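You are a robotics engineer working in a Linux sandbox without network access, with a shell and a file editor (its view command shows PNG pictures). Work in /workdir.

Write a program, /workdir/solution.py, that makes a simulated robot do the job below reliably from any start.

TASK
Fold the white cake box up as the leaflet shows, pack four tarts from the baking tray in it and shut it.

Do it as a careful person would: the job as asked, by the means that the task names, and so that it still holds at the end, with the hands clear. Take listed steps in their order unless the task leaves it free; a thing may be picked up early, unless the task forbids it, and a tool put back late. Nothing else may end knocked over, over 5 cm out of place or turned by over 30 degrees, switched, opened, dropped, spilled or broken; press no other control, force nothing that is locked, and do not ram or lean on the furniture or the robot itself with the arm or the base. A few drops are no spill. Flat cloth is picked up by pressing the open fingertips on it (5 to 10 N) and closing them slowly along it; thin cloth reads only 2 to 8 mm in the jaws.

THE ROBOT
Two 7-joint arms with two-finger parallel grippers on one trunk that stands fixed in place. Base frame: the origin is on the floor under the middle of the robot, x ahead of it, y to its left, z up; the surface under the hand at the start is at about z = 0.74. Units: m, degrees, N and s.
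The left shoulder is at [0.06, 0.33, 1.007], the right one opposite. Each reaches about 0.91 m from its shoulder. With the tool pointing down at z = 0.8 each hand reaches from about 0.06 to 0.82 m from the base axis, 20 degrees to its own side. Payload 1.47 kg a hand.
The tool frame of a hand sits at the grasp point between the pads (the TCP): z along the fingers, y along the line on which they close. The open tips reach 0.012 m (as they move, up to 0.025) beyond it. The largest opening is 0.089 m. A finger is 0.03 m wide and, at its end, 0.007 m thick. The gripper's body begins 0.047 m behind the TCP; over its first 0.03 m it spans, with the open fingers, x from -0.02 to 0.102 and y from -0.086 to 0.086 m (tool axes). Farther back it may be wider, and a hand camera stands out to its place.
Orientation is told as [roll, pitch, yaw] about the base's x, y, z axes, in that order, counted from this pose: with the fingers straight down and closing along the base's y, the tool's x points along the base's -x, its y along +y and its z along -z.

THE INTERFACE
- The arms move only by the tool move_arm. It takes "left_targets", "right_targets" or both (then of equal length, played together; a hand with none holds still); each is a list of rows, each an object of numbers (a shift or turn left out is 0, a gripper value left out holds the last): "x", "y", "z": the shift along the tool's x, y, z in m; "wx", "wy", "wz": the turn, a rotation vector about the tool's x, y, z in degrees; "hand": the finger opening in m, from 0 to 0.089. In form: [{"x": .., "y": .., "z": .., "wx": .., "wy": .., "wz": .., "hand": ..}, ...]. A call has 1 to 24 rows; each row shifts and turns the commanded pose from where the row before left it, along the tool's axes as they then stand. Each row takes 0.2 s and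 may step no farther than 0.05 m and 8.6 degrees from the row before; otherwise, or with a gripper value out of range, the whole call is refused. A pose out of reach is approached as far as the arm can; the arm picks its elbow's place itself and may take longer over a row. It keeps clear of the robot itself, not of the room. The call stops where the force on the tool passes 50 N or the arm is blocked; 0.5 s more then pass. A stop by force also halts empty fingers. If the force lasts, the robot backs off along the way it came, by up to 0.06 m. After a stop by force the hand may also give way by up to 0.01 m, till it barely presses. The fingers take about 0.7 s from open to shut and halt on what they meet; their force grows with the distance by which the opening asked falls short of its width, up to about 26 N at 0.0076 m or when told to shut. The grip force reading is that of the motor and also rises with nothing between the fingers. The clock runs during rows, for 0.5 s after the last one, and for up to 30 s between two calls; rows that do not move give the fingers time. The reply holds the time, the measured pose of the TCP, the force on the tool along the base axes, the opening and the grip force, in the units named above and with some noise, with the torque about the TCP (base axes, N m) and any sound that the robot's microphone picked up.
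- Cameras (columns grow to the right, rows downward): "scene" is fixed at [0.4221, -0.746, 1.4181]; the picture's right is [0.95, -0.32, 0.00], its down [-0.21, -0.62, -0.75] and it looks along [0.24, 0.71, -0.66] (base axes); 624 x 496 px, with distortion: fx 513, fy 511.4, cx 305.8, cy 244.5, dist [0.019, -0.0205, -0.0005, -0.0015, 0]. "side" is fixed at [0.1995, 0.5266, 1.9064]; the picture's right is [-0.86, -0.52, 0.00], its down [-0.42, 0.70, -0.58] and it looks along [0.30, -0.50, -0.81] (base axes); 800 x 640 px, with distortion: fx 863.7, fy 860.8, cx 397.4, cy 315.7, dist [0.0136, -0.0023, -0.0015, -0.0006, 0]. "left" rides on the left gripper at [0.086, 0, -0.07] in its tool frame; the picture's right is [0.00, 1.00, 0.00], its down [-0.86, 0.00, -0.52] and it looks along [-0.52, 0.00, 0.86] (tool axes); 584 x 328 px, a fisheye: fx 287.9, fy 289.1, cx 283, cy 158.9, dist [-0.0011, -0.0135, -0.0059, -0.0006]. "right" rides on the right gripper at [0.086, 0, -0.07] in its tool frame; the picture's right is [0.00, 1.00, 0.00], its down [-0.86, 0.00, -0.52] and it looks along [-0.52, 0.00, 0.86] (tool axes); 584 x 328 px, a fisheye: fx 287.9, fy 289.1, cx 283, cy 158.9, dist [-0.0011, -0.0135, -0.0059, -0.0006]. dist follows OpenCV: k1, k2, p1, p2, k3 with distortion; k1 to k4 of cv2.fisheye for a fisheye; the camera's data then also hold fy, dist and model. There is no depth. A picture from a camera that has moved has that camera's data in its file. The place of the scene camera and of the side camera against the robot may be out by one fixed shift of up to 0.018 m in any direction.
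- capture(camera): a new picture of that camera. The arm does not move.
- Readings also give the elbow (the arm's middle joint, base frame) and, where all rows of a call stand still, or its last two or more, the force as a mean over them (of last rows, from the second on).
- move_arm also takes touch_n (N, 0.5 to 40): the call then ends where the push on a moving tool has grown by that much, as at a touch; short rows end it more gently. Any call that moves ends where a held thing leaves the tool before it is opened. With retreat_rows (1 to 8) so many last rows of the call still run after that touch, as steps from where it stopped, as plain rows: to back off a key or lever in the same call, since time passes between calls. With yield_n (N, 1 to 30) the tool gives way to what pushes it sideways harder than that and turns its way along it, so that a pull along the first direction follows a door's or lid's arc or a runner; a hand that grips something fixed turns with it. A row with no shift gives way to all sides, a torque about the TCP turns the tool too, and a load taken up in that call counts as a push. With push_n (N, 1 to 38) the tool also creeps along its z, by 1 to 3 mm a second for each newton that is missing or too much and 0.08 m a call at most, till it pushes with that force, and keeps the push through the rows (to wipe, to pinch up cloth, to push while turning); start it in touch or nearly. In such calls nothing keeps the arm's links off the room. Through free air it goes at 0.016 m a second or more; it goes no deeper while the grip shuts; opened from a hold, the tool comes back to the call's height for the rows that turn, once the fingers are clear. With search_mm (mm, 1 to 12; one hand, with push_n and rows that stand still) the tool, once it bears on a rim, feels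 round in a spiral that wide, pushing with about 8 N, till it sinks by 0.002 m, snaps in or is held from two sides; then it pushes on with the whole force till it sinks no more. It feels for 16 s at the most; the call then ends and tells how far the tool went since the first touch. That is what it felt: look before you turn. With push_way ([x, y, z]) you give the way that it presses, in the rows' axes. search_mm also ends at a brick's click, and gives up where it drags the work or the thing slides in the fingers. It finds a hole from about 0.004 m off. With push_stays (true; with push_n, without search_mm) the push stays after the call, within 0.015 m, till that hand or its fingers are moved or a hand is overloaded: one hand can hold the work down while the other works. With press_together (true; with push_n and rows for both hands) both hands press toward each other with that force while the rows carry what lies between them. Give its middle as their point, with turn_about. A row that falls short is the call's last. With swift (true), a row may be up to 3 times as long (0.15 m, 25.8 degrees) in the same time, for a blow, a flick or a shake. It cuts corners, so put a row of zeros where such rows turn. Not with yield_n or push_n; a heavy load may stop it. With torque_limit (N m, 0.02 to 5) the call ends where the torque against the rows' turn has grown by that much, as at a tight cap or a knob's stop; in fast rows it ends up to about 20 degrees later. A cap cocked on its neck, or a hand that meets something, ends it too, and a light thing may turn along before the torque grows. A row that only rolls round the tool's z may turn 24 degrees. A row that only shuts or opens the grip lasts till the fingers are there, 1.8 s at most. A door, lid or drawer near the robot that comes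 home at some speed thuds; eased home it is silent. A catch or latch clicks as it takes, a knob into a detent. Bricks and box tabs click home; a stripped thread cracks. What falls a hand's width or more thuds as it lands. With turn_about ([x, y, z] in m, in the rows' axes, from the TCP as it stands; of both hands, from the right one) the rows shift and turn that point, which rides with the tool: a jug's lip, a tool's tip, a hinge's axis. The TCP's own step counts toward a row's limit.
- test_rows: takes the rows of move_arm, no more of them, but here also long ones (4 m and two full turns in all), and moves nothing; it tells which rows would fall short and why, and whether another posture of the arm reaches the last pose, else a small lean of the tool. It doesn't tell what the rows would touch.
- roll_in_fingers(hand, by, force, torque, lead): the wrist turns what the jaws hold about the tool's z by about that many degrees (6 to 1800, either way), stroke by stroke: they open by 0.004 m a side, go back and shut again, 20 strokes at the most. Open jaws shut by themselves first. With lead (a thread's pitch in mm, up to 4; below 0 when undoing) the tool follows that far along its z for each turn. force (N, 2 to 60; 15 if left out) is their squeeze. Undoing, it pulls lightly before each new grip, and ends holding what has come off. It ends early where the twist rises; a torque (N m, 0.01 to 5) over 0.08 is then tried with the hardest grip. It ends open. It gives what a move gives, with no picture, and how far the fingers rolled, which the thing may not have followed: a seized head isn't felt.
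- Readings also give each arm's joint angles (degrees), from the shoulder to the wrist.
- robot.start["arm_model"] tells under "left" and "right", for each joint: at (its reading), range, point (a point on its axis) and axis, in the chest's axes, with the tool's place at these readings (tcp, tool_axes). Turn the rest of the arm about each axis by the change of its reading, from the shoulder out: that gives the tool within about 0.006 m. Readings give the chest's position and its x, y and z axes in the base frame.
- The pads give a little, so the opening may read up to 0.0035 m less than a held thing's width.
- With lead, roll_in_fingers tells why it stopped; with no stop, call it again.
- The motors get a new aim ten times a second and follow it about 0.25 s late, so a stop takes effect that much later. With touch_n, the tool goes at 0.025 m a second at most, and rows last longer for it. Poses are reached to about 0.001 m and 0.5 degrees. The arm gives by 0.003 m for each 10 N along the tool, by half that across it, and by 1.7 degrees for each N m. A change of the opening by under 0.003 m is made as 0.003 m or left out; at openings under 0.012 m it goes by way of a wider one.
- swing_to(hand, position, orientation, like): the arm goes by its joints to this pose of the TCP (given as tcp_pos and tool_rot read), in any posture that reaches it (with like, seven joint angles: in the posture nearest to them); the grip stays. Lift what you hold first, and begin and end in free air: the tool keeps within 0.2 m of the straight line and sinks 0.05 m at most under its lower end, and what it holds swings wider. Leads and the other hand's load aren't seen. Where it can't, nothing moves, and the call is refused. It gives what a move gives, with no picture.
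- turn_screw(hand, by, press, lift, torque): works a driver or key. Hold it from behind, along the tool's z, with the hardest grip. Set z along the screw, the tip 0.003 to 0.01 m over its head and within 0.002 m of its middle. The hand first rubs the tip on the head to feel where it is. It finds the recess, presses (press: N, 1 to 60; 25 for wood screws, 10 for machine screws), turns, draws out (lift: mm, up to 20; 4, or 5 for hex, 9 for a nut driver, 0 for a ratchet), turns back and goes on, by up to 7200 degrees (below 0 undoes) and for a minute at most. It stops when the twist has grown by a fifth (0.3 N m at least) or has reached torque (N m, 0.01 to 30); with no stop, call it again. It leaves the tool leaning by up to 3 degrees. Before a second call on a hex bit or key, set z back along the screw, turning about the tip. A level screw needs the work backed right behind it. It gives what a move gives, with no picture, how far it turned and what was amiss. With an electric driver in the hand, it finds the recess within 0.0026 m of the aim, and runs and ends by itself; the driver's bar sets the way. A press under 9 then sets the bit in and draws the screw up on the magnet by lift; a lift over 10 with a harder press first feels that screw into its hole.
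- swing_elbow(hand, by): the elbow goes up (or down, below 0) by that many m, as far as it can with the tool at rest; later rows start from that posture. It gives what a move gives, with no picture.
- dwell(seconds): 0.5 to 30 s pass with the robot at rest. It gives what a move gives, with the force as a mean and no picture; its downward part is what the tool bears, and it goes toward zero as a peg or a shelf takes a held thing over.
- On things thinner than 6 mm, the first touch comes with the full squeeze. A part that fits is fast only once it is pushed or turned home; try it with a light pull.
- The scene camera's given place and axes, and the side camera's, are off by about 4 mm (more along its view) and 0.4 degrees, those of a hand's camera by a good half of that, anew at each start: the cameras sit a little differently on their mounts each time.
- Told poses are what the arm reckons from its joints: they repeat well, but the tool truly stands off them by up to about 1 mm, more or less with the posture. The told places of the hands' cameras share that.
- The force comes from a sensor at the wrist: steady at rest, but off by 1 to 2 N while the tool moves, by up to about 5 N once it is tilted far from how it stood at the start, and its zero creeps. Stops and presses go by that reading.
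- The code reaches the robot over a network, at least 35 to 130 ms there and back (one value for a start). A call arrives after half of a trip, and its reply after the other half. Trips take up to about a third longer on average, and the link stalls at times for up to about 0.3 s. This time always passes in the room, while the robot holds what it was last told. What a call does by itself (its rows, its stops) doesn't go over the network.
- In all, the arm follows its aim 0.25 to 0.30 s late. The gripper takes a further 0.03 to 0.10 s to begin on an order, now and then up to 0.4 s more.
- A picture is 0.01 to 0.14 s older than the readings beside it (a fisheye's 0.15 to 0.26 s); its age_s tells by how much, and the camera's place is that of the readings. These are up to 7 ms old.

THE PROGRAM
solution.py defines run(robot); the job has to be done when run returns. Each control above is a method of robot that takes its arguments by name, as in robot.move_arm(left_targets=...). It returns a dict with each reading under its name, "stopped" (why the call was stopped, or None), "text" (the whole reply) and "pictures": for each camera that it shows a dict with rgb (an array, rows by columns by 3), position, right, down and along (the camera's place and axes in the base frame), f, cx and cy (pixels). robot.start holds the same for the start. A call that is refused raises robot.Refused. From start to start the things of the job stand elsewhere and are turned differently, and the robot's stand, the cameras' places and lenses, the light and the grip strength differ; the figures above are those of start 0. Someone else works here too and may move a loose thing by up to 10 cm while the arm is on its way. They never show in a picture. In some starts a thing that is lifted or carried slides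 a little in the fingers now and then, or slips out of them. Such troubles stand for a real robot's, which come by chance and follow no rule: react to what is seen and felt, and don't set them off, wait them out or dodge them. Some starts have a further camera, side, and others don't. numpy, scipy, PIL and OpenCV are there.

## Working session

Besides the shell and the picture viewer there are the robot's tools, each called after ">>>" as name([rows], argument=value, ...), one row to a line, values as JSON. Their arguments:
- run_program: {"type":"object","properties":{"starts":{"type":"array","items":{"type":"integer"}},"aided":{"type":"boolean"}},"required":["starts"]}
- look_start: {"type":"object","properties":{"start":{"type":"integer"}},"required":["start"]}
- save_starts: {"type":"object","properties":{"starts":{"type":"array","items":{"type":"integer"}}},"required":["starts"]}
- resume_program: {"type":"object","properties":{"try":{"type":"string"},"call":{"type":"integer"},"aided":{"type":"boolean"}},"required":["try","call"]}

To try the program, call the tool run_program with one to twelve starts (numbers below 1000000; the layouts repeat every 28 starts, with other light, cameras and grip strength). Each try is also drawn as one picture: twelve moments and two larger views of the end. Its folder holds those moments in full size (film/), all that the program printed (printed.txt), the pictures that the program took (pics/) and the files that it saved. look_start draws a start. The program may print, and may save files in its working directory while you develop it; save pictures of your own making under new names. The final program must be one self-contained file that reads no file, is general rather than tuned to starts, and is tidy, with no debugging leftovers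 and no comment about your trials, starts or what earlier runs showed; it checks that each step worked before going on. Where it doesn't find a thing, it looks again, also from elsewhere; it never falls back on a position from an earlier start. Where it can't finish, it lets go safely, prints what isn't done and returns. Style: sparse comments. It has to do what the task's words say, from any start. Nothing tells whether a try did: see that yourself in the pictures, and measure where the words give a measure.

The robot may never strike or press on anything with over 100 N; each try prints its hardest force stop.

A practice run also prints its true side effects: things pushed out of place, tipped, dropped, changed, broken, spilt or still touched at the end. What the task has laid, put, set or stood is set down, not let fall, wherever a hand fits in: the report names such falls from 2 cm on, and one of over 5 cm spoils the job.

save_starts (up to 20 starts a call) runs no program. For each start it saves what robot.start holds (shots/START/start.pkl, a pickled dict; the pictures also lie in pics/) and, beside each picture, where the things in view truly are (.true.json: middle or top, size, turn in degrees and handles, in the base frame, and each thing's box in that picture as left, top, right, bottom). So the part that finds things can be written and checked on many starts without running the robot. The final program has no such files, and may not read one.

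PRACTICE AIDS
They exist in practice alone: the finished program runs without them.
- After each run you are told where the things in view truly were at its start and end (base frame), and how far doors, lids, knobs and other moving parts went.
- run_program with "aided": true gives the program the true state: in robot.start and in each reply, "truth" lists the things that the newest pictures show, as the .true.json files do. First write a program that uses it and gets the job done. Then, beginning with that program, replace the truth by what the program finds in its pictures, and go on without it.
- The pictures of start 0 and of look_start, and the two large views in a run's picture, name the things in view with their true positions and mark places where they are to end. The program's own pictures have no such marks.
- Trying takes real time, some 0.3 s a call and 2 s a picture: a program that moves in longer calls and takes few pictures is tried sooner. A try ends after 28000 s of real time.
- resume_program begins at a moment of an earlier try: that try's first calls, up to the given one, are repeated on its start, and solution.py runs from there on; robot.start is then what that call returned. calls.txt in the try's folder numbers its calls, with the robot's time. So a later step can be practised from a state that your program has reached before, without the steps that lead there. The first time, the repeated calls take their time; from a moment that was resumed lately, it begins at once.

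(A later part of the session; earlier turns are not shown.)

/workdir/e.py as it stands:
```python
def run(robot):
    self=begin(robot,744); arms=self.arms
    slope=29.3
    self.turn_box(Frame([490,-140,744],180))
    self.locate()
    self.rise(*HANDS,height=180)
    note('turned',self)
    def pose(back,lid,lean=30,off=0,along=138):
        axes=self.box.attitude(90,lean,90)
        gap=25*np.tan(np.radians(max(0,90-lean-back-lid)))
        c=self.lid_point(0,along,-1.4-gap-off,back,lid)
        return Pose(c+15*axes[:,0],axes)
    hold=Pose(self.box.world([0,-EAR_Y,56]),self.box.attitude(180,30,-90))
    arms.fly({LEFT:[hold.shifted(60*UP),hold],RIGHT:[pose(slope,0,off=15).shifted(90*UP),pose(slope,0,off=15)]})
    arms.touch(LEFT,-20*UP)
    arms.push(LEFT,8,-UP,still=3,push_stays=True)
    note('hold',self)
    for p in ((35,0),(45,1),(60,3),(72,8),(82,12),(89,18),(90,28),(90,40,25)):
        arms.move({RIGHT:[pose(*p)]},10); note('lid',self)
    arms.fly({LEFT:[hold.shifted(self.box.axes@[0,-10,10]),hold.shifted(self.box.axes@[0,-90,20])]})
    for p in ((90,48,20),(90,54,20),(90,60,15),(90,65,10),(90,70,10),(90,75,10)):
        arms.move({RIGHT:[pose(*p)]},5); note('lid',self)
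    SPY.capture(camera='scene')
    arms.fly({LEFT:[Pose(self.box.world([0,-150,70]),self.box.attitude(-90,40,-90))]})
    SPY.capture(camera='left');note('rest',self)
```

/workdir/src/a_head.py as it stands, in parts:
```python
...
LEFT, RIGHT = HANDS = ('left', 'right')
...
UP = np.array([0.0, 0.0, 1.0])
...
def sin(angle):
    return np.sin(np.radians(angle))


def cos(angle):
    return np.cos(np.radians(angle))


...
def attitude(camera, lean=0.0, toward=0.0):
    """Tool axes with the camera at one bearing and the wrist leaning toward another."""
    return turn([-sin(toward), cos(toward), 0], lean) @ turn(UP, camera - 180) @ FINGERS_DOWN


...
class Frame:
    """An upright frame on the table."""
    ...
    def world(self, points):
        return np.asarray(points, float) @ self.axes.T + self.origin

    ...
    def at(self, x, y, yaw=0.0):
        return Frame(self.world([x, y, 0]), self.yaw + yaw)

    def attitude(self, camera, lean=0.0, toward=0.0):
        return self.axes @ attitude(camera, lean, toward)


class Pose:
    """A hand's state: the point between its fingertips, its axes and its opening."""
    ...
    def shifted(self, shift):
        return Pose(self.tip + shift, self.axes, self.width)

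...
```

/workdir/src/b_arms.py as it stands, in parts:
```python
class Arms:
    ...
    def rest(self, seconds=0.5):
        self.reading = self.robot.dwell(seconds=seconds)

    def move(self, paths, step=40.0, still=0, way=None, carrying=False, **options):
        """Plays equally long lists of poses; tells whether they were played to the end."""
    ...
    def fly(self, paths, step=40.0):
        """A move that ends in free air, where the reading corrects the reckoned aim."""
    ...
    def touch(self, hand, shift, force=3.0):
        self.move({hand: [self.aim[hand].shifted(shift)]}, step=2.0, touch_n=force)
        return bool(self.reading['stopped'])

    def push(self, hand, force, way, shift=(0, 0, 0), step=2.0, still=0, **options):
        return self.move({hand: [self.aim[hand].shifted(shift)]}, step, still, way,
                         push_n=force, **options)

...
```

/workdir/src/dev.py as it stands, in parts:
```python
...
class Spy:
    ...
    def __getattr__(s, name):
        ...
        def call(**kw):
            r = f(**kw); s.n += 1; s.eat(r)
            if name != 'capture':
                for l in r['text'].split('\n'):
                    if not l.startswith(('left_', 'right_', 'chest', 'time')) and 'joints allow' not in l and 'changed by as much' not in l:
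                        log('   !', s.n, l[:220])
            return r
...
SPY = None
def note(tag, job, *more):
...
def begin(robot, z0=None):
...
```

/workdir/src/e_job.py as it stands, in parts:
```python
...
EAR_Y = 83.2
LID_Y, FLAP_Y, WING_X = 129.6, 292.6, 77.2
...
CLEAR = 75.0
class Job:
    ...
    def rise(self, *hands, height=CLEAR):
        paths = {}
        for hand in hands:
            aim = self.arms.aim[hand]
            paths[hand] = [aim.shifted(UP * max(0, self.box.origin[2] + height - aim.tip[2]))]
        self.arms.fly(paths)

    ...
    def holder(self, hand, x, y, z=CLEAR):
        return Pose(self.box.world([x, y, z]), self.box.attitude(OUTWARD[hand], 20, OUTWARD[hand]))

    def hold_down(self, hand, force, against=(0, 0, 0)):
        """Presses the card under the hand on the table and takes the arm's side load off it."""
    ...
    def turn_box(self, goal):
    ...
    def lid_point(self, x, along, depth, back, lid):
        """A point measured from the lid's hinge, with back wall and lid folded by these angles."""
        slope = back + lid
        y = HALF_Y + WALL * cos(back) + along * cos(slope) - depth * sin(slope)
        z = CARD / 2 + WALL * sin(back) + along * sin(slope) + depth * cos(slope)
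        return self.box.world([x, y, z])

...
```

>>> resume_program(try="026_start3", call=315, aided=true)

```text
start 3: the program ran to its end; ended at 582 s after 32 calls; force stops 0; side effects: none; picture: runs/030_start3/film.png
truly, at the start (base frame, m): white cake box middle [0.623, -0.069, 0.745], turned -179.0 degrees; tart middle [0.56, 0.241, 0.761], turned -6.0 degrees; white cake box inside top [0.623, -0.07, 0.747], turned -179.0 degrees; tart middle [0.658, 0.322, 0.761], turned 114.0 degrees; tart middle [0.569, 0.331, 0.761], turned 34.0 degrees; tart middle [0.649, 0.232, 0.761], turned 74.0 degrees; white cake box right side middle [0.52, -0.071, 0.745], turned to 0.0 degrees (shut 90.0, open 0.0); white cake box right front ear middle [0.518, 0.04, 0.745], turned to -0.0 degrees (shut 90.0, open 0.0); white cake box right back ear middle [0.522, -0.178, 0.745], turned to 0.0 degrees (shut 90.0, open 0.0); baking tray middle [0.609, 0.281, 0.748], turned -6.0 degrees; white cake box front wall middle [0.621, 0.04, 0.745], turned to -0.0 degrees (shut 90.0, open 0.0); white cake box wall top middle [0.621, 0.065, 0.745], turned to -0.0 degrees (shut 90.0, open 0.0); white cake box inner wall middle [0.62, 0.089, 0.745], turned to 0.0 degrees (shut 90.0, open 0.0); white cake box back wall middle [0.625, -0.177, 0.745], turned to -0.0 degrees (shut 90.0, open 0.0); white cake box right lid wing middle [0.534, -0.284, 0.745], turned to 0.0 degrees (shut 90.0, open 0.0); white cake box left side middle [0.726, -0.067, 0.745], turned to 0.0 degrees (shut 90.0, open 0.0)
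truly, at the end (base frame, m): white cake box middle [0.49, -0.109, 0.745], turned -180.0 degrees; tart middle [0.46, -0.144, 0.76], turned -94.0 degrees; white cake box inside top [0.49, -0.11, 0.747], turned -180.0 degrees; tart middle [0.525, -0.142, 0.76], turned 25.0 degrees; tart middle [0.449, -0.084, 0.76], turned -59.0 degrees; tart middle [0.527, -0.079, 0.76], turned -15.0 degrees; white cake box wall top middle [0.49, -0.025, 0.789], turned to 84.4 degrees (shut 90.0, open 0.0); white cake box front wall middle [0.49, -0.022, 0.767], turned to 89.3 degrees (shut 90.0, open 0.0); white cake box inner wall middle [0.49, -0.029, 0.768], turned to 94.6 degrees (shut 90.0, open 0.0); white cake box left front ear middle [0.544, -0.025, 0.768], turned to 89.5 degrees (shut 90.0, open 0.0); white cake box right front ear middle [0.435, -0.025, 0.768], turned to 89.5 degrees (shut 90.0, open 0.0); white cake box left side middle [0.572, -0.108, 0.767], turned to 88.8 degrees (shut 90.0, open 0.0); white cake box right side middle [0.408, -0.109, 0.767], turned to 88.8 degrees (shut 90.0, open 0.0); white cake box left back ear middle [0.548, -0.19, 0.767], turned to 94.7 degrees (shut 90.0, open 0.0); white cake box right back ear middle [0.432, -0.19, 0.767], turned to 93.9 degrees (shut 90.0, open 0.0); white cake box back wall middle [0.49, -0.217, 0.75], turned to 10.8 degrees (shut 90.0, open 0.0)
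truly, parts that move: white cake box right side turns from 90 (shut) to 0 (open) degrees: 0 at the start, 0 to 88.8 on the way, 88.8 at the end; white cake box right front ear turns from 90 (shut) to 0 (open) degrees: -0 at the start, -0 to 89.6 on the way, 89.5 at the end; white cake box right back ear turns from 90 (shut) to 0 (open) degrees: 0 at the start, 0 to 93.9 on the way, 93.9 at the end; white cake box front wall turns from 90 (shut) to 0 (open) degrees: -0 at the start, -0 to 89.7 on the way, 89.3 at the end; white cake box wall top turns from 90 (shut) to 0 (open) degrees: -0 at the start, -0 to 84.9 on the way, 84.4 at the end; white cake box inner wall turns from 90 (shut) to 0 (open) degrees: 0 at the start, 0 to 95.7 on the way, 94.6 at the end; white cake box back wall turns from 90 (shut) to 0 (open) degrees: -0 at the start, -0 to 29.3 on the way, 10.8 at the end; white cake box right lid wing turns from 90 (shut) to 0 (open) degrees: 0 at the start, 0 to 49.2 on the way, 49.2 at the end
```

```bash
/workdir/L
```

```text
/workdir/runs/030_start3 00:58:34 calls 347
7 grip L(-0.2,-82.4,14.8)F(0.9,-0.2,0.1)w9.6 R(319.8,-109.2,260.3)F(-0.1,-0.2,0.4) box(0,0,2,0,0) bw=29 fw=90 iw=96 lbe=95 ls=89 rbe=94 rfe=90 rs=89 wt=85
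8 turned L(0.0,-83.5,14.4)F(0.2,1.1,0.3)w9.6 box(-0,1,2,0,0) lf=52
10 done L(-0.7,-83.6,100.8)F(0.2,1.1,0.2)w39.6 box(-0,1,1,0,0) 
11 turned L(0.0,-84.5,180.4)F(0.2,1.2,0.1)w39.6 box(0,0,1,0,0) rlw=49
14 hold L(-0.7,-83.2,23.7)F(-0.0,0.8,1.3) R(0.0,272.7,55.1)F(0.3,-0.6,0.1) box(0,-31,1,0,0) llw=49 l=-4
15 lid L(-1.6,-82.8,21.0)F(-0.9,1.0,6.9) R(0.7,255.3,86.6)F(0.4,-0.5,0.0) box(0,-31,1,0,0) 
16 lid R(0.2,232.0,118.6)F(0.2,-0.5,-0.1) box(0,-31,1,0,0) 
17 lid R(-0.2,185.4,153.4)F(0.3,-0.6,0.0) box(0,-31,1,0,0) 
18 lid R(-0.1,139.0,170.6)F(0.2,-0.5,0.1) box(0,-31,1,0,0) bw=10
19 lid L(-2.0,-82.0,18.4)F(-0.6,1.9,7.6) R(0.0,98.0,174.7)F(0.5,-0.5,-0.2) box(0,-31,1,0,0) 
20 lid R(-0.1,61.3,169.2)F(0.3,-0.5,0.2) box(0,-31,1,0,0) 
21 lid R(0.4,36.0,159.6)F(0.2,-0.5,0.0) box(0,-31,1,0,0) 
22 lid R(-0.1,12.8,145.0)F(0.1,-0.5,0.0) box(0,-31,1,0,0) 
24 lid L(1.1,-172.9,65.5)F(0.3,0.9,0.2) R(0.3,-1.0,133.1)F(0.5,-0.5,0.2) box(0,-32,1,0,0) 
25 lid R(-0.5,-10.2,121.8)F(0.1,-0.8,0.0) box(0,-32,1,0,0) 
26 lid R(0.3,-18.3,111.3)F(0.6,-0.7,0.2) box(0,-32,1,0,0) 
27 lid R(-0.7,-23.4,102.1)F(0.3,-0.2,0.4) box(0,-32,1,0,0) 
28 lid R(-0.7,-27.7,91.1)F(0.2,-0.2,0.6) box(0,-32,1,0,0) 
29 lid R(-0.5,-31.7,79.3)F(0.4,0.0,0.5) box(0,-32,1,0,0) 
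32 rest L(-0.7,-150.1,69.6)F(0.2,1.2,0.1) box(0,-32,1,0,0) lfe=90
382_scene.png 411_scene.png 413_left.png 
```

```bash
cd /workdir; python3 - <<'E'
s=open('e.py').read()
s=s.replace("    self.turn_box(Frame([490,-140,744],180))\n    self.locate()\n","")
s=s.replace("RIGHT:[pose(slope,0,off=15).shifted(90*UP),pose(slope,0,off=15)]","RIGHT:[pose(slope,0).shifted(self.box.axes@[0,60,100]),pose(slope,0).shifted(self.box.axes@[0,45,0])]")
s=s.replace("for p in ((35,0),","for p in ((slope,0),(35,0),")
open('e.py','w').write(s)
E
./mk
```

```text
(no output)
```

>>> resume_program(try="030_start3", call=326, aided=true)

```text
start 3: the program ran to its end; ended at 585 s after 25 calls; force stops 0; side effects: tart box lid is still touched; picture: runs/031_start3/film.png
truly, at the start (base frame, m): white cake box middle [0.623, -0.069, 0.745], turned -179.0 degrees; tart middle [0.56, 0.241, 0.761], turned -6.0 degrees; white cake box inside top [0.623, -0.07, 0.747], turned -179.0 degrees; tart middle [0.658, 0.322, 0.761], turned 114.0 degrees; tart middle [0.569, 0.331, 0.761], turned 34.0 degrees; tart middle [0.649, 0.232, 0.761], turned 74.0 degrees; white cake box right side middle [0.52, -0.071, 0.745], turned to 0.0 degrees (shut 90.0, open 0.0); white cake box right front ear middle [0.518, 0.04, 0.745], turned to -0.0 degrees (shut 90.0, open 0.0); white cake box right back ear middle [0.522, -0.178, 0.745], turned to 0.0 degrees (shut 90.0, open 0.0); baking tray middle [0.609, 0.281, 0.748], turned -6.0 degrees; white cake box front wall middle [0.621, 0.04, 0.745], turned to -0.0 degrees (shut 90.0, open 0.0); white cake box wall top middle [0.621, 0.065, 0.745], turned to -0.0 degrees (shut 90.0, open 0.0); white cake box inner wall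 middle [0.62, 0.089, 0.745], turned to 0.0 degrees (shut 90.0, open 0.0); white cake box back wall middle [0.625, -0.177, 0.745], turned to -0.0 degrees (shut 90.0, open 0.0); white cake box right lid wing middle [0.534, -0.284, 0.745], turned to 0.0 degrees (shut 90.0, open 0.0); white cake box left side middle [0.726, -0.067, 0.745], turned to 0.0 degrees (shut 90.0, open 0.0)
truly, at the end (base frame, m): white cake box middle [0.49, -0.138, 0.745], turned -180.0 degrees; tart middle [0.459, -0.174, 0.76], turned -94.0 degrees; tart middle [0.525, -0.171, 0.76], turned 25.0 degrees; tart middle [0.456, -0.106, 0.76], turned -57.0 degrees; tart middle [0.524, -0.105, 0.76], turned -15.0 degrees; white cake box lid middle [0.49, -0.146, 0.811], turned to 73.1 degrees (shut 90.0, open 0.0); white cake box lid flap middle [0.49, -0.053, 0.823], turned to 51.8 degrees (shut 90.0, open 0.0); white cake box wall top middle [0.49, -0.055, 0.789], turned to 84.4 degrees (shut 90.0, open 0.0); white cake box front wall middle [0.49, -0.052, 0.767], turned to 89.3 degrees (shut 90.0, open 0.0); white cake box left lid wing middle [0.583, -0.142, 0.809], turned to 9.3 degrees (shut 90.0, open 0.0); white cake box right lid wing middle [0.397, -0.142, 0.809], turned to 9.3 degrees (shut 90.0, open 0.0); white cake box left side middle [0.572, -0.138, 0.767], turned to 88.6 degrees (shut 90.0, open 0.0); white cake box right side middle [0.408, -0.138, 0.767], turned to 88.6 degrees (shut 90.0, open 0.0); white cake box back wall middle [0.49, -0.225, 0.767], turned to 91.1 degrees (shut 90.0, open 0.0); white cake box left back ear middle [0.548, -0.216, 0.767], turned to 101.9 degrees (shut 90.0, open 0.0); white cake box right back ear middle [0.432, -0.217, 0.767], turned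 to 101.9 degrees (shut 90.0, open 0.0)
truly, parts that move: white cake box right side turns from 90 (shut) to 0 (open) degrees: 0 at the start, 0 to 88.8 on the way, 88.6 at the end; white cake box right front ear turns from 90 (shut) to 0 (open) degrees: -0 at the start, -0 to 89.9 on the way, 89.9 at the end; white cake box right back ear turns from 90 (shut) to 0 (open) degrees: 0 at the start, 0 to 101.9 on the way, 101.9 at the end; white cake box front wall turns from 90 (shut) to 0 (open) degrees: -0 at the start, -0 to 89.7 on the way, 89.3 at the end; white cake box wall top turns from 90 (shut) to 0 (open) degrees: -0 at the start, -0 to 84.9 on the way, 84.4 at the end; white cake box inner wall turns from 90 (shut) to 0 (open) degrees: 0 at the start, 0 to 95.7 on the way, 94.6 at the end; white cake box back wall turns from 90 (shut) to 0 (open) degrees: -0 at the start, -0 to 91.1 on the way, 91.1 at the end; white cake box right lid wing turns from 90 (shut) to 0 (open) degrees: 0 at the start, 0 to 49.2 on the way, 9.3 at the end
```

```bash
/workdir/L
```

```text
/workdir/runs/031_start3 01:01:14 calls 351
3 turned L(0.1,-84.4,180.1)F(0.3,1.1,0.2)w39.6 R(140.2,308.7,260.4)F(0.4,-0.1,0.5) box(0,0,1,0,0) fw=89 iw=95 lbe=95 ls=89 lf=52 rbe=94 rfe=90 rlw=49 rs=89 wt=84
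6 hold L(-1.1,-82.4,47.3)F(1.3,-0.1,8.0) R(-0.0,310.5,67.6)F(0.4,-0.7,0.2) box(-0,1,1,0,0) llw=49
7 lid R(-0.2,265.4,68.2)F(0.2,-0.9,0.0) box(-0,1,1,0,0) 
8 lid R(-0.0,255.7,86.8)F(0.5,-0.6,-0.1) box(-0,1,1,0,0) 
9 lid R(-0.2,231.4,118.9)F(0.4,-0.7,-0.1) box(-0,1,1,0,0) 
10 lid R(-0.1,184.8,153.2)F(-0.1,-0.5,-0.3) box(-0,1,1,0,0) l=3
11 lid R(0.2,138.5,170.9)F(0.1,-0.1,-0.2) box(-0,1,1,0,0) l=5
12 lid R(-0.6,97.3,174.3)F(0.3,-0.1,0.1) box(-0,1,1,0,0) l=7
13 lid R(-0.7,61.8,169.8)F(-0.0,0.5,-0.2) box(-0,1,2,0,0) l=16
14 lid R(-0.4,36.3,160.2)F(-0.3,0.4,0.2) box(-0,1,1,0,0) l=27
15 lid R(-1.0,12.7,145.9)F(0.2,0.4,0.5) box(-0,1,2,0,0) l=39
17 lid L(1.2,-174.3,72.3)F(0.3,1.3,0.1) R(-0.9,-1.6,133.7)F(0.8,0.0,1.1) box(0,-1,1,0,0) bw=91 l=47
18 lid R(-1.4,-9.9,123.5)F(-0.4,0.8,1.6) box(0,-2,1,0,0) llw=43 l=52 rlw=43
19 lid R(-1.0,-18.1,112.3)F(-0.0,1.0,2.3) box(0,-3,1,0,0) llw=32 l=58 rlw=32
20 lid R(-1.4,-23.1,102.6)F(0.3,0.0,3.4) box(0,-3,1,0,0) llw=25 l=62 rlw=25
21 lid R(-1.4,-28.0,92.2)F(-0.3,-0.1,3.2) box(0,-3,1,0,0) llw=17 l=67 rlw=17
22 lid R(-1.4,-32.0,80.5)F(-0.1,-0.8,3.3) box(0,-3,1,0,0) llw=10 l=72 rlw=10
25 rest L(-0.4,-150.4,69.4)F(0.1,1.0,0.1) box(0,-3,1,0,0) lbe=102
394_scene.png 416_scene.png 418_left.png 
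```

```bash
cd /workdir; cat > e.py <<'E'
def run(robot):
    self=begin(robot,744); arms=self.arms
    for side in (1,-1):
        crease = self.box.at(side * WING_X, 222, 90 - 90 * side)
        axes = self.box.attitude(90, 10, 90 - 90 * side)
        pose = lambda u, z: Pose(crease.world([u, 0, z]), axes)
        arms.fly({LEFT:[self.holder(LEFT,-45*side,190,150)],RIGHT:[pose(50,170)]})
        arms.move({LEFT:[self.holder(LEFT,-45*side,180,62),self.holder(LEFT,-45*side,193,15)]},10)
        note('flat',self)
        self.hold_down(LEFT,18)
        self.locate()
        crease = self.box.at(side * WING_X, 222, 90 - 90 * side)
        arms.fly({RIGHT:[pose(45,50),pose(45,16)]},25)
        for p in ((25,17),(5,21),(-10,22),(-23,17)):
            arms.move({RIGHT:[pose(*p)]},6); note('wing',self)
        arms.push(RIGHT, 10, -UP, still=7)
        note('over', self)
        arms.fly({RIGHT: [pose(-10, 34), pose(20, 45), pose(30, CLEAR)]}, 12)
        note('done', self)
        self.rise(*HANDS,height=110)
    note('done', self)
    SPY.capture(camera='scene');note('rest',self)
    SPY.capture(camera='right');note('rest',self)
E
./mk
```

```text
(no output)
```

>>> resume_program(try="030_start3", call=326, aided=true)

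```text
start 3: the program ran to its end; ended at 604 s after 33 calls; force stops 1, the hardest at 67 N; side effects: none; picture: runs/032_start3/film.png
truly, at the start (base frame, m): white cake box middle [0.623, -0.069, 0.745], turned -179.0 degrees; tart middle [0.56, 0.241, 0.761], turned -6.0 degrees; white cake box inside top [0.623, -0.07, 0.747], turned -179.0 degrees; tart middle [0.658, 0.322, 0.761], turned 114.0 degrees; tart middle [0.569, 0.331, 0.761], turned 34.0 degrees; tart middle [0.649, 0.232, 0.761], turned 74.0 degrees; white cake box right side middle [0.52, -0.071, 0.745], turned to 0.0 degrees (shut 90.0, open 0.0); white cake box right front ear middle [0.518, 0.04, 0.745], turned to -0.0 degrees (shut 90.0, open 0.0); white cake box right back ear middle [0.522, -0.178, 0.745], turned to 0.0 degrees (shut 90.0, open 0.0); baking tray middle [0.609, 0.281, 0.748], turned -6.0 degrees; white cake box front wall middle [0.621, 0.04, 0.745], turned to -0.0 degrees (shut 90.0, open 0.0); white cake box wall top middle [0.621, 0.065, 0.745], turned to -0.0 degrees (shut 90.0, open 0.0); white cake box inner wall middle [0.62, 0.089, 0.745], turned to 0.0 degrees (shut 90.0, open 0.0); white cake box back wall middle [0.625, -0.177, 0.745], turned to -0.0 degrees (shut 90.0, open 0.0); white cake box right lid wing middle [0.534, -0.284, 0.745], turned to 0.0 degrees (shut 90.0, open 0.0); white cake box left side middle [0.726, -0.067, 0.745], turned to 0.0 degrees (shut 90.0, open 0.0)
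truly, at the end (base frame, m): white cake box middle [0.489, -0.142, 0.745], turned -179.0 degrees; tart middle [0.459, -0.177, 0.76], turned -93.0 degrees; white cake box inside top [0.489, -0.144, 0.747], turned -179.0 degrees; tart middle [0.524, -0.174, 0.76], turned 25.0 degrees; tart middle [0.455, -0.11, 0.76], turned -56.0 degrees; tart middle [0.523, -0.108, 0.76], turned -14.0 degrees; white cake box right lid wing middle [0.414, -0.357, 0.763], turned to 86.3 degrees (shut 90.0, open 0.0); white cake box left lid wing middle [0.569, -0.355, 0.763], turned to 90.1 degrees (shut 90.0, open 0.0); white cake box lid middle [0.492, -0.353, 0.746], turned to -0.4 degrees (shut 90.0, open 0.0); white cake box right back ear middle [0.432, -0.224, 0.767], turned to 93.9 degrees (shut 90.0, open 0.0); white cake box back wall middle [0.49, -0.25, 0.746], turned to 0.7 degrees (shut 90.0, open 0.0); white cake box lid flap middle [0.493, -0.445, 0.76], turned to 51.6 degrees (shut 90.0, open 0.0); white cake box left back ear middle [0.548, -0.222, 0.767], turned to 94.7 degrees (shut 90.0, open 0.0); white cake box right side middle [0.407, -0.143, 0.767], turned to 88.8 degrees (shut 90.0, open 0.0); white cake box left side middle [0.571, -0.141, 0.767], turned to 88.8 degrees (shut 90.0, open 0.0); white cake box wall top middle [0.488, -0.058, 0.789], turned to 84.4 degrees (shut 90.0, open 0.0)
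truly, parts that move: white cake box right side turns from 90 (shut) to 0 (open) degrees: 0 at the start, 0 to 88.8 on the way, 88.8 at the end; white cake box right front ear turns from 90 (shut) to 0 (open) degrees: -0 at the start, -0 to 89.5 on the way, 89.5 at the end; white cake box right back ear turns from 90 (shut) to 0 (open) degrees: 0 at the start, 0 to 93.9 on the way, 93.9 at the end; white cake box front wall turns from 90 (shut) to 0 (open) degrees: -0 at the start, -0 to 89.3 on the way, 89.3 at the end; white cake box wall top turns from 90 (shut) to 0 (open) degrees: -0 at the start, -0 to 84.4 on the way, 84.4 at the end; white cake box inner wall turns from 90 (shut) to 0 (open) degrees: 0 at the start, 0 to 94.6 on the way, 94.6 at the end; white cake box back wall turns from 90 (shut) to 0 (open) degrees: -0 at the start, -0.1 to 29.1 on the way, 0.7 at the end; white cake box right lid wing turns from 90 (shut) to 0 (open) degrees: 0 at the start, 0 to 164.4 on the way, 86.3 at the end
```

```bash
/workdir/L
```

```text
/workdir/runs/032_start3 01:04:04 calls 359
   ! 3 left hand out of reach, approached as far as the arm can: row 10 (row 10: the arm is stretched; short by 0.022 m and 7.0 degrees)
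   ! 4 left hand out of reach, approached as far as the arm can: row 7 (row 7: the arm is stretched; short by 0.01 m and 2.0 degrees)
4 flat L(-37.8,149.6,109.7)F(0.1,1.2,0.1)w3.6 R(128.9,237.3,184.7)F(0.6,0.0,0.6) box(0,0,1,0,0) bw=29 lbe=95 llw=49 ls=89 lf=52 rbe=94 rlw=49 rs=89 wt=84
7 hold L(-37.3,149.6,7.0)F(4.4,-2.2,17.6) box(-1,1,2,0,0) bw=-0 iw=95
8 ease L(-37.3,149.6,7.0)F(-0.0,0.7,16.8) box(-1,1,2,0,0) 
10 wing R(103.0,221.9,17.0)F(3.1,-0.0,1.9) box(0,0,2,0,0) rlw=67
11 wing R(85.2,222.2,19.4)F(5.7,0.9,0.3) box(1,-0,2,0,0) rlw=100
12 wing R(69.5,222.2,21.2)F(5.0,0.7,0.8) box(2,1,2,1,0) rlw=122
13 wing R(54.6,222.2,18.1)F(4.1,-0.3,2.5) box(2,1,2,1,0) rlw=147
14 over R(50.5,222.2,9.6)F(-0.6,1.3,5.4) box(2,1,2,1,0) rlw=164
15 done R(110.2,222.0,71.9)F(0.7,0.3,0.7) box(2,1,2,1,0) rlw=86
   ! 16 stopped in row 3 (left hand): the held thing left the tool; the commanded pose is now the measured one
   ! 18 stops so far: 1, the hardest at 67 N
   ! 18 stopped in row 6 (left hand): the force on the tool passed its limit at 67 N (the readings are from after the stop) (hand on the other arm); the commanded pose is now the measured one
   ! 19 stops so far: 1, the hardest at 67 N
19 flat L(38.1,190.8,7.4)F(2.8,-3.8,14.9) R(2.7,211.5,133.0)F(0.1,-0.2,0.4) box(2,1,2,1,0) 
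   ! 20 stops so far: 1, the hardest at 67 N
   ! 21 stops so far: 1, the hardest at 67 N
   ! 22 stops so far: 1, the hardest at 67 N
22 hold L(36.9,192.0,7.4)F(2.2,-2.3,17.4) box(1,2,2,1,0) 
   ! 23 stops so far: 1, the hardest at 67 N
23 ease L(36.9,191.9,7.6)F(-0.9,1.9,15.8) box(1,2,2,1,0) 
   ! 24 stops so far: 1, the hardest at 67 N
   ! 25 stops so far: 1, the hardest at 67 N
25 wing R(-99.3,225.8,15.1)F(-2.7,0.1,1.1) box(0,0,2,0,0) llw=74
   ! 26 stops so far: 1, the hardest at 67 N
26 wing R(-81.0,224.8,19.3)F(-5.4,-0.2,-0.9) box(0,1,2,0,0) llw=108
   ! 27 stops so far: 1, the hardest at 67 N
27 wing R(-65.9,224.5,21.2)F(-4.6,-0.6,0.7) box(0,1,2,0,0) llw=130
   ! 28 stops so far: 1, the hardest at 67 N
28 wing L(39.9,189.2,7.5)F(0.5,0.8,17.6) R(-53.0,224.0,17.1)F(-3.5,-0.4,2.3) box(0,1,2,0,0) llw=152
   ! 29 stops so far: 1, the hardest at 67 N
29 over R(-49.9,224.4,6.5)F(2.0,-0.1,5.8) box(0,1,2,0,0) llw=172
   ! 30 stops so far: 1, the hardest at 67 N
30 done R(-107.2,222.2,71.5)F(0.1,-0.5,0.2) box(0,1,2,0,0) llw=90
   ! 31 stops so far: 1, the hardest at 67 N
31 done L(41.4,186.0,92.8)F(0.6,1.7,0.3) R(-107.8,222.2,110.8)F(0.2,-0.5,0.2) box(1,-2,1,0,0) 
32 rest box(1,-2,1,0,0) 
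33 rest box(1,-2,1,0,0) 
395_scene.png 426_scene.png 427_right.png 
```

```bash
cd /workdir; sed -i "s/and 'changed by as much' not in l/and 'changed by as much' not in l and 'stops so far' not in l/" src/dev.py; cat > e.py <<'E'
def run(robot):
    self=begin(robot,744); arms=self.arms
    def pose(back,lid,along=138,lean=30):
        axes=self.box.attitude(90,lean,90)
        gap=25*np.tan(np.radians(max(0,90-lean-back-lid)))
        c=self.lid_point(0,along,-1.4-gap,back,lid)
        return Pose(c+15*axes[:,0],axes)
    def low(y,z,lean=40):
        axes=self.box.attitude(90,lean,90)
        return Pose(self.box.world([0,y,z])+15*axes[:,0],axes)
    hold=Pose(self.box.world([0,-EAR_Y,56]),self.box.attitude(180,30,-90))
    arms.fly({LEFT:[hold.shifted(60*UP),hold]})
    arms.fly({RIGHT:[low(335,100),low(330,6)]})
    arms.touch(LEFT,-20*UP)
    arms.push(LEFT,8,-UP,still=3,push_stays=True)
    note('hold',self)
    for p in ((294,5),(285,12),(270,35)):
        arms.move({RIGHT:[low(*p)]},6); note('lid',self)
    for p in ((30,0),(45,1),(60,3),(72,8),(82,12),(89,18,130),(90,28,115),(90,40,95),(90,50,80),(90,60,70)):
        arms.move({RIGHT:[pose(*p)]},10); note('lid',self)
    def corner(lid,flap,a=30,d=20,off=0,push=0):
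        p1=self.lid_point(0,163-a,-1.4,90,lid)
        p2=self.lid_point(0,163+d*cos(flap)+1.4*sin(flap),d*sin(flap)-1.4*cos(flap),90,lid)
        v=self.box.axes.T@(p1-p2)
        axes=self.box.attitude(180,np.degrees(np.arctan2(v[2],v[1])),-90)
        return Pose((p1+p2)/2-off*axes[:,2]+push*self.box.axes[:,1],axes,np.linalg.norm(v))
    arms.fly({LEFT:[hold.shifted(self.box.axes@[0,-10,10]),hold.shifted(self.box.axes@[0,-40,30]),hold.shifted(self.box.axes@[0,-40,100]),corner(60,52,off=20)]})
    self.locate()
    arms.move({LEFT:[corner(66,52)]},5); note('take',self)
    arms.fly({RIGHT:[pose(90,60,70).shifted(self.box.axes@[0,20,20]),low(110,70,10),low(100,28,0)]},25); note('off',self)
    arms.move({RIGHT:[low(88,28,0)]},4); note('back',self)
    for lid,flap,push in ((68,65,1),(69,80,2.5),(70,95,4),(72,108,5),(77,108,5),(83,108,5)):
        arms.move({LEFT:[corner(lid,flap,push=push)],RIGHT:[low(88-push,28,0)]},4); note('flap',self)
    SPY.capture(camera='scene')
    for lid,flap,d,push in ((84,90,17,3),(85,60,15,1),(87,20,15,0),(90.5,0,12,0)):
        arms.move({LEFT:[corner(lid,flap,d=d,push=push)],RIGHT:[low(84,28,0)]},4); note('home',self)
    arms.push(LEFT,10,-UP,still=6); note('press',self)
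    self.rise(LEFT,height=130); note('off',self)
    arms.fly({RIGHT:[low(110,28,0),low(110,130,0)]},10); note('off',self)
    for i in range(3):
        arms.rest(10); SPY.capture(camera='left');note('rest',self,SPY.T['lid']['now'],SPY.T['back wall']['now'])
    SPY.capture(camera='scene');SPY.capture(camera='right');note('rest',self)
E
./mk
```

```text
(no output)
```

>>> resume_program(try="032_start3", call=359, aided=true)

```text
start 3: the program ran to its end; ended at 699 s after 45 calls; force stops 1, the hardest at 67 N; side effects: tart box flap is still touched; picture: runs/033_start3/film.png
truly, at the start (base frame, m): white cake box middle [0.623, -0.069, 0.745], turned -179.0 degrees; tart middle [0.56, 0.241, 0.761], turned -6.0 degrees; white cake box inside top [0.623, -0.07, 0.747], turned -179.0 degrees; tart middle [0.658, 0.322, 0.761], turned 114.0 degrees; tart middle [0.569, 0.331, 0.761], turned 34.0 degrees; tart middle [0.649, 0.232, 0.761], turned 74.0 degrees; white cake box right side middle [0.52, -0.071, 0.745], turned to 0.0 degrees (shut 90.0, open 0.0); white cake box right front ear middle [0.518, 0.04, 0.745], turned to -0.0 degrees (shut 90.0, open 0.0); white cake box right back ear middle [0.522, -0.178, 0.745], turned to 0.0 degrees (shut 90.0, open 0.0); baking tray middle [0.609, 0.281, 0.748], turned -6.0 degrees; white cake box front wall middle [0.621, 0.04, 0.745], turned to -0.0 degrees (shut 90.0, open 0.0); white cake box wall top middle [0.621, 0.065, 0.745], turned to -0.0 degrees (shut 90.0, open 0.0); white cake box inner wall middle [0.62, 0.089, 0.745], turned to 0.0 degrees (shut 90.0, open 0.0); white cake box back wall middle [0.625, -0.177, 0.745], turned to -0.0 degrees (shut 90.0, open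 0.0); white cake box right lid wing middle [0.534, -0.284, 0.745], turned to 0.0 degrees (shut 90.0, open 0.0); white cake box left side middle [0.726, -0.067, 0.745], turned to 0.0 degrees (shut 90.0, open 0.0)
truly, at the end (base frame, m): white cake box middle [0.489, -0.134, 0.745], turned -179.0 degrees; tart middle [0.459, -0.17, 0.76], turned -93.0 degrees; tart middle [0.455, -0.102, 0.76], turned -56.0 degrees; white cake box lid flap middle [0.488, -0.065, 0.865], turned to 27.2 degrees (shut 90.0, open 0.0); white cake box lid middle [0.489, -0.153, 0.827], turned to 68.5 degrees (shut 90.0, open 0.0); white cake box wall top middle [0.487, -0.05, 0.789], turned to 84.4 degrees (shut 90.0, open 0.0); white cake box inner wall middle [0.488, -0.054, 0.768], turned to 94.6 degrees (shut 90.0, open 0.0); white cake box front wall middle [0.487, -0.047, 0.767], turned to 89.3 degrees (shut 90.0, open 0.0); white cake box left lid wing middle [0.566, -0.142, 0.814], turned to 90.1 degrees (shut 90.0, open 0.0); white cake box right lid wing middle [0.411, -0.144, 0.814], turned to 86.4 degrees (shut 90.0, open 0.0); white cake box left front ear middle [0.542, -0.049, 0.768], turned to 89.5 degrees (shut 90.0, open 0.0); white cake box back wall middle [0.491, -0.223, 0.767], turned to 83.4 degrees (shut 90.0, open 0.0); white cake box left back ear middle [0.548, -0.216, 0.767], turned to 90.3 degrees (shut 90.0, open 0.0); white cake box right back ear middle [0.433, -0.218, 0.767], turned to 90.2 degrees (shut 90.0, open 0.0); white cake box right side middle [0.407, -0.135, 0.767], turned to 88.8 degrees (shut 90.0, open 0.0); white cake box left side middle [0.571, -0.132, 0.767], turned to 88.8 degrees (shut 90.0, open 0.0)
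truly, parts that move: white cake box right side turns from 90 (shut) to 0 (open) degrees: 0 at the start, 0 to 88.8 on the way, 88.8 at the end; white cake box right front ear turns from 90 (shut) to 0 (open) degrees: -0 at the start, -0 to 89.5 on the way, 89.5 at the end; white cake box right back ear turns from 90 (shut) to 0 (open) degrees: 0 at the start, 0 to 94.2 on the way, 90.2 at the end; white cake box front wall turns from 90 (shut) to 0 (open) degrees: -0 at the start, -0 to 89.7 on the way, 89.3 at the end; white cake box wall top turns from 90 (shut) to 0 (open) degrees: -0 at the start, -0 to 84.4 on the way, 84.4 at the end; white cake box inner wall turns from 90 (shut) to 0 (open) degrees: 0 at the start, 0 to 94.6 on the way, 94.6 at the end; white cake box back wall turns from 90 (shut) to 0 (open) degrees: -0 at the start, -0.1 to 90.7 on the way, 83.4 at the end; white cake box right lid wing turns from 90 (shut) to 0 (open) degrees: 0 at the start, 0 to 164.4 on the way, 86.4 at the end
```

```bash
/workdir/L
```

```text
/workdir/runs/033_start3 01:09:58 calls 404
6 hold L(0.2,-83.0,46.8)F(3.3,-1.0,9.4) R(0.5,341.8,9.7)F(2.7,-1.0,4.6) box(0,0,1,0,0) fw=89 iw=95 lfe=90 llw=90 ls=89 lf=52 rlw=86 rs=89 wt=84
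7 lid R(-4.9,324.3,9.2)F(5.1,15.7,28.7) box(0,0,1,0,0) 
8 lid R(-4.1,306.3,9.4)F(1.4,8.4,15.0) box(0,0,1,0,0) 
9 lid R(-0.8,281.1,25.1)F(-0.0,-0.5,-0.2) box(0,0,1,0,0) 
10 lid R(-0.4,264.4,70.7)F(0.1,-0.2,-0.1) box(0,0,1,0,0) 
11 lid R(-0.1,230.9,118.4)F(0.0,0.0,-0.4) box(0,0,1,0,0) l=4
12 lid R(-1.1,185.3,153.0)F(0.3,-0.2,-0.7) box(0,0,1,0,0) l=6
13 lid R(-0.6,137.9,170.1)F(-0.2,0.1,-0.3) box(0,0,1,0,0) l=8
14 lid R(-0.8,97.2,173.9)F(0.4,-0.1,-0.3) box(0,0,1,0,0) 
15 lid R(-0.4,63.7,161.5)F(-0.1,0.4,0.6) box(0,0,1,0,0) l=16
16 lid R(-1.0,47.0,139.0)F(0.6,0.4,1.1) box(0,0,1,0,0) l=27
17 lid R(-0.5,40.3,110.6)F(-0.5,0.2,1.4) box(0,0,1,0,0) bw=91 lbe=95 l=39
18 lid R(-1.1,40.0,90.0)F(-0.1,-0.3,1.6) box(0,0,1,0,0) l=48
19 lid L(-0.7,-83.8,46.9)F(1.6,-1.6,7.2) R(-1.5,41.4,76.0)F(2.0,1.2,5.7) box(-1,0,1,0,0) bw=83 l=66 lf=8
21 take L(0.9,-56.9,101.9)F(0.2,1.8,1.3)w46.4 R(0.2,40.4,73.0)F(0.3,-0.8,-0.1) box(0,2,1,0,0) bw=91 lbe=93 lf=35 rbe=93
22 off R(-0.8,115.0,27.9)F(0.5,-0.2,0.4) box(0,2,1,0,0) 
23 back R(-0.9,104.0,28.0)F(0.5,1.1,0.4) box(0,1,1,0,0) 
24 flap L(0.9,-57.4,94.4)F(0.0,0.7,1.3)w43.9 box(1,-0,1,0,0) l=71
25 flap L(0.3,-55.0,90.6)F(0.1,-0.0,1.3)w41.2 R(-0.5,101.8,28.5)F(0.3,2.6,0.7) box(1,-1,1,0,0) l=74
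26 flap L(1.0,-51.6,86.1)F(0.0,1.5,0.9)w35.2 R(-0.7,99.6,28.4)F(0.5,-0.0,0.5) box(1,-3,1,0,0) l=77
27 flap L(0.7,-49.3,81.3)F(-0.1,1.5,0.8)w32.4 box(1,-4,1,0,0) l=79
28 flap L(0.6,-52.6,69.2)F(0.3,1.9,0.6)w32.4 box(1,-4,1,0,0) l=84
29 flap L(-0.4,-55.0,56.5)F(0.1,-0.8,5.4)w32.8 box(1,-4,1,0,0) bw=89 l=89 lf=7
31 home L(0.7,-58.7,53.0)F(0.4,2.7,2.1)w36.0 box(1,-4,1,0,0) bw=91 l=88 lf=13
32 home L(0.6,-64.8,53.2)F(-0.2,2.5,2.3)w42.0 box(1,-8,1,0,0) lf=18
33 home L(1.5,-68.4,51.9)F(-0.1,1.2,0.8)w44.9 box(1,-8,1,0,0) lf=24
34 home L(1.6,-66.0,49.6)F(1.6,-0.2,6.4)w42.0 box(1,-6,1,0,0) bw=88 l=90 lf=13
35 press L(1.6,-65.6,49.1)F(2.8,-1.1,9.9)w42.4 box(1,-6,1,0,0) lf=8
36 off L(-0.0,-68.4,123.2)F(0.2,1.6,0.5)w42.0 box(1,-8,1,0,0) bw=84 l=68 lf=26
37 off R(-0.0,125.8,130.6)F(0.4,-0.2,0.5) box(1,-8,1,0,0) lbe=91 rbe=91
39 rest box(1,-8,1,0,0)  68.5 83.4
41 rest box(1,-8,1,0,0)  68.5 83.4
43 rest box(1,-8,1,0,0)  68.5 83.4
45 rest box(1,-8,1,0,0) 
428_right.png 430_scene.png 459_scene.png 468_left.png 471_left.png 473_left.png 474_scene.png 475_right.png 
```

```bash
cd /workdir; python3 - <<'E'
s=open('e.py').read()
s=s.replace("def low(y,z,lean=40)","def low(y,z,lean=26)")
s=s.replace("""        arms.move({RIGHT:[pose(*p)]},10); note('lid',self)
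""","""        arms.move({RIGHT:[pose(*p)]},10); note('lid',self)
        if p[1]==40:
            arms.fly({LEFT:[hold.shifted(self.box.axes@[0,-10,10]),hold.shifted(self.box.axes@[0,-70,30]),hold.shifted(self.box.axes@[0,-70,120])]})
""")
s=s.replace("arms.fly({LEFT:[hold.shifted(self.box.axes@[0,-10,10]),hold.shifted(self.box.axes@[0,-40,30]),hold.shifted(self.box.axes@[0,-40,100]),corner(60,52,off=20)]})","arms.fly({LEFT:[corner(60,52,off=50),corner(60,52,off=20)]})")
s=s.replace("self.rise(LEFT,height=130)","self.rise(LEFT,height=200)")
open('e.py','w').write(s)
E
./mk
```

```text
(no output)
```

>>> resume_program(try="032_start3", call=359, aided=true)

```text
start 3: the program ran to its end; ended at 699 s after 46 calls; force stops 1, the hardest at 50 N; side effects: none; picture: runs/034_start3/film.png
truly, at the start (base frame, m): white cake box middle [0.623, -0.069, 0.745], turned -179.0 degrees; tart middle [0.56, 0.241, 0.761], turned -6.0 degrees; white cake box inside top [0.623, -0.07, 0.747], turned -179.0 degrees; tart middle [0.658, 0.322, 0.761], turned 114.0 degrees; tart middle [0.569, 0.331, 0.761], turned 34.0 degrees; tart middle [0.649, 0.232, 0.761], turned 74.0 degrees; white cake box right side middle [0.52, -0.071, 0.745], turned to 0.0 degrees (shut 90.0, open 0.0); white cake box right front ear middle [0.518, 0.04, 0.745], turned to -0.0 degrees (shut 90.0, open 0.0); white cake box right back ear middle [0.522, -0.178, 0.745], turned to 0.0 degrees (shut 90.0, open 0.0); baking tray middle [0.609, 0.281, 0.748], turned -6.0 degrees; white cake box front wall middle [0.621, 0.04, 0.745], turned to -0.0 degrees (shut 90.0, open 0.0); white cake box wall top middle [0.621, 0.065, 0.745], turned to -0.0 degrees (shut 90.0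, open 0.0); white cake box inner wall middle [0.62, 0.089, 0.745], turned to 0.0 degrees (shut 90.0, open 0.0); white cake box back wall middle [0.625, -0.177, 0.745], turned to -0.0 degrees (shut 90.0, open 0.0); white cake box right lid wing middle [0.534, -0.284, 0.745], turned to 0.0 degrees (shut 90.0, open 0.0); white cake box left side middle [0.726, -0.067, 0.745], turned to 0.0 degrees (shut 90.0, open 0.0)
truly, at the end (base frame, m): white cake box middle [0.49, -0.123, 0.745], turned -180.0 degrees; tart middle [0.46, -0.159, 0.76], turned -94.0 degrees; white cake box inside top [0.49, -0.125, 0.747], turned -180.0 degrees; tart middle [0.456, -0.091, 0.76], turned -57.0 degrees; white cake box back wall middle [0.49, -0.211, 0.767], turned to 87.0 degrees (shut 90.0, open 0.0); white cake box right back ear middle [0.433, -0.207, 0.767], turned to 89.3 degrees (shut 90.0, open 0.0); white cake box left back ear middle [0.548, -0.206, 0.767], turned to 89.3 degrees (shut 90.0, open 0.0); white cake box lid middle [0.49, -0.13, 0.788], turned to 92.9 degrees (shut 90.0, open 0.0); white cake box wall top middle [0.49, -0.039, 0.789], turned to 88.3 degrees (shut 90.0, open 0.0); white cake box lid flap middle [0.49, -0.048, 0.771], turned to 86.5 degrees (shut 90.0, open 0.0); white cake box inner wall middle [0.49, -0.043, 0.768], turned to 90.8 degrees (shut 90.0, open 0.0); white cake box left lid wing middle [0.567, -0.127, 0.772], turned to 89.9 degrees (shut 90.0, open 0.0); white cake box right lid wing middle [0.412, -0.127, 0.772], turned to 87.3 degrees (shut 90.0, open 0.0); white cake box front wall middle [0.49, -0.036, 0.767], turned to 89.3 degrees (shut 90.0, open 0.0); white cake box right side middle [0.408, -0.123, 0.767], turned to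 89.1 degrees (shut 90.0, open 0.0); white cake box left side middle [0.572, -0.123, 0.767], turned to 89.1 degrees (shut 90.0, open 0.0)
truly, parts that move: white cake box right side turns from 90 (shut) to 0 (open) degrees: 0 at the start, 0 to 89.1 on the way, 89.1 at the end; white cake box right front ear turns from 90 (shut) to 0 (open) degrees: -0 at the start, -0 to -0 on the way, -0 at the end; white cake box right back ear turns from 90 (shut) to 0 (open) degrees: 0 at the start, 0 to 93.9 on the way, 89.3 at the end; white cake box front wall turns from 90 (shut) to 0 (open) degrees: -0 at the start, -0 to 90.6 on the way, 89.3 at the end; white cake box wall top turns from 90 (shut) to 0 (open) degrees: -0 at the start, -0 to 88.3 on the way, 88.3 at the end; white cake box inner wall turns from 90 (shut) to 0 (open) degrees: 0 at the start, 0 to 94.7 on the way, 90.8 at the end; white cake box back wall turns from 90 (shut) to 0 (open) degrees: -0 at the start, -0 to 90.7 on the way, 87 at the end; white cake box right lid wing turns from 90 (shut) to 0 (open) degrees: 0 at the start, 0 to 87.3 on the way, 87.3 at the end
```

```bash
/workdir/L
```

```text
/workdir/runs/034_start3 01:14:20 calls 405
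   ! 4 stopped in row 9 (right hand): the force on the tool passed its limit at 50 N (the readings are from after the stop); the commanded pose is now the measured one
6 hold L(0.6,-83.4,47.2)F(2.9,-1.0,7.6) R(1.6,343.5,6.4)F(0.2,-0.6,0.2) box(0,0,1,0,0) fw=89 iw=95 lfe=90 llw=90 ls=89 lf=52 rlw=86 rs=89 wt=84
7 lid R(-2.3,316.3,6.1)F(1.5,7.5,13.0) box(0,0,1,0,0) 
8 lid R(0.1,302.8,6.4)F(0.2,5.4,1.4) box(-1,-3,1,-1,0) lf=61
9 lid L(-1.3,-83.8,46.6)F(-0.1,-0.4,6.8) R(0.1,283.3,27.7)F(0.3,0.1,0.1) box(-1,-9,1,-1,0) lf=52
10 lid R(0.4,263.8,70.8)F(0.1,-0.3,-0.2) box(-1,-9,1,-1,0) 
11 lid R(0.2,230.8,117.7)F(0.1,-0.3,-0.4) box(-1,-9,1,-1,0) l=4
12 lid R(-0.0,184.8,152.5)F(0.3,-0.1,-0.6) box(-1,-9,1,-1,0) l=6
13 lid R(-0.4,138.9,170.2)F(-0.2,0.1,-0.6) box(-1,-9,1,-1,0) l=8
14 lid R(-0.2,97.0,174.3)F(-0.3,-0.1,-0.4) box(-1,-9,1,-1,0) 
15 lid R(-0.2,63.6,161.0)F(0.5,0.5,0.0) box(-1,-9,1,-1,0) l=12
16 lid R(0.2,47.7,138.8)F(-0.2,1.0,0.2) box(-1,-9,2,-1,0) l=23
17 lid R(-0.1,39.7,110.6)F(0.4,-0.1,1.5) box(-1,-9,1,-1,0) bw=91 iw=91 lbe=95 l=35 wt=88
19 lid L(0.5,-153.2,169.4)F(0.1,1.7,0.2) R(-0.3,39.8,90.0)F(-0.2,0.0,2.0) box(-1,-11,1,-1,0) l=43 rbe=94
20 lid R(-0.2,40.3,74.1)F(0.5,-0.6,2.5) box(-1,-11,1,-1,0) l=53
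22 take L(-0.2,-57.2,101.8)F(0.3,1.7,1.3)w46.8 box(0,0,1,0,0) l=64 lf=55
23 off R(-0.2,114.9,28.3)F(0.4,-0.1,0.4) box(0,0,1,0,0) 
24 back R(-0.0,103.8,28.5)F(0.1,-0.0,0.5) box(0,0,1,0,0) 
25 flap L(-0.5,-56.6,94.4)F(0.1,-0.6,1.4)w43.9 box(0,1,1,0,0) l=67 lf=68
26 flap L(-0.4,-55.6,90.3)F(-1.0,-1.6,1.6)w39.6 R(-0.2,103.2,28.3)F(1.0,3.9,1.0) box(0,0,1,0,0) lf=86
27 flap L(-0.9,-53.2,86.7)F(0.1,-3.0,2.1)w37.6 box(0,0,1,0,0) l=70 lf=102
28 flap L(-0.9,-52.2,81.1)F(0.2,-4.0,2.2)w34.1 R(-0.3,101.8,28.2)F(0.0,6.6,0.9) box(-0,-1,1,0,0) l=72 lf=122
29 flap L(-0.4,-52.8,69.7)F(-0.1,-1.5,1.9)w33.5 R(0.1,99.1,28.3)F(0.4,2.8,0.6) box(-0,-4,1,0,0) l=74 lf=127
30 flap L(-0.3,-54.3,54.1)F(-0.3,-1.0,1.3)w33.5 box(-0,-4,1,0,0) l=81
32 home L(0.4,-58.3,52.7)F(1.8,2.7,3.8)w37.6 R(0.1,99.2,27.5)F(0.6,-0.1,0.5) box(-0,-7,1,0,0) bw=88 lbe=92 l=85 lf=118 rbe=91
33 home L(-0.1,-64.5,52.8)F(0.5,1.8,1.4)w46.0 box(-0,-8,1,0,0) l=87 lf=90
34 home L(-0.4,-68.4,51.8)F(0.4,1.8,0.9)w44.9 box(-0,-8,1,0,0) lbe=90 l=90 rbe=90
35 home L(-0.4,-67.1,46.3)F(0.9,0.8,3.7)w41.6 box(-0,-8,1,0,0) l=93 lf=87
36 press L(-0.5,-66.1,45.6)F(3.6,-0.7,10.8)w42.0 box(-0,-8,1,0,0) 
37 off L(-0.6,-68.2,195.2)F(0.2,1.5,0.2)w41.6 box(-0,-8,1,0,0) 
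38 off R(0.3,125.3,130.2)F(0.1,-0.1,0.6) box(-0,-8,1,0,0) 
40 rest box(-0,-8,1,0,0)  92.9 87.0
42 rest box(-0,-8,1,0,0)  92.9 87.0
44 rest box(-0,-8,1,0,0)  92.9 87.0
46 rest box(-0,-8,1,0,0) 
429_right.png 431_scene.png 461_scene.png 470_left.png 473_left.png 475_left.png 476_scene.png 477_right.png 
```

```bash
cd /workdir; ./M 461 475 476 477
```

```text
(no output)
```

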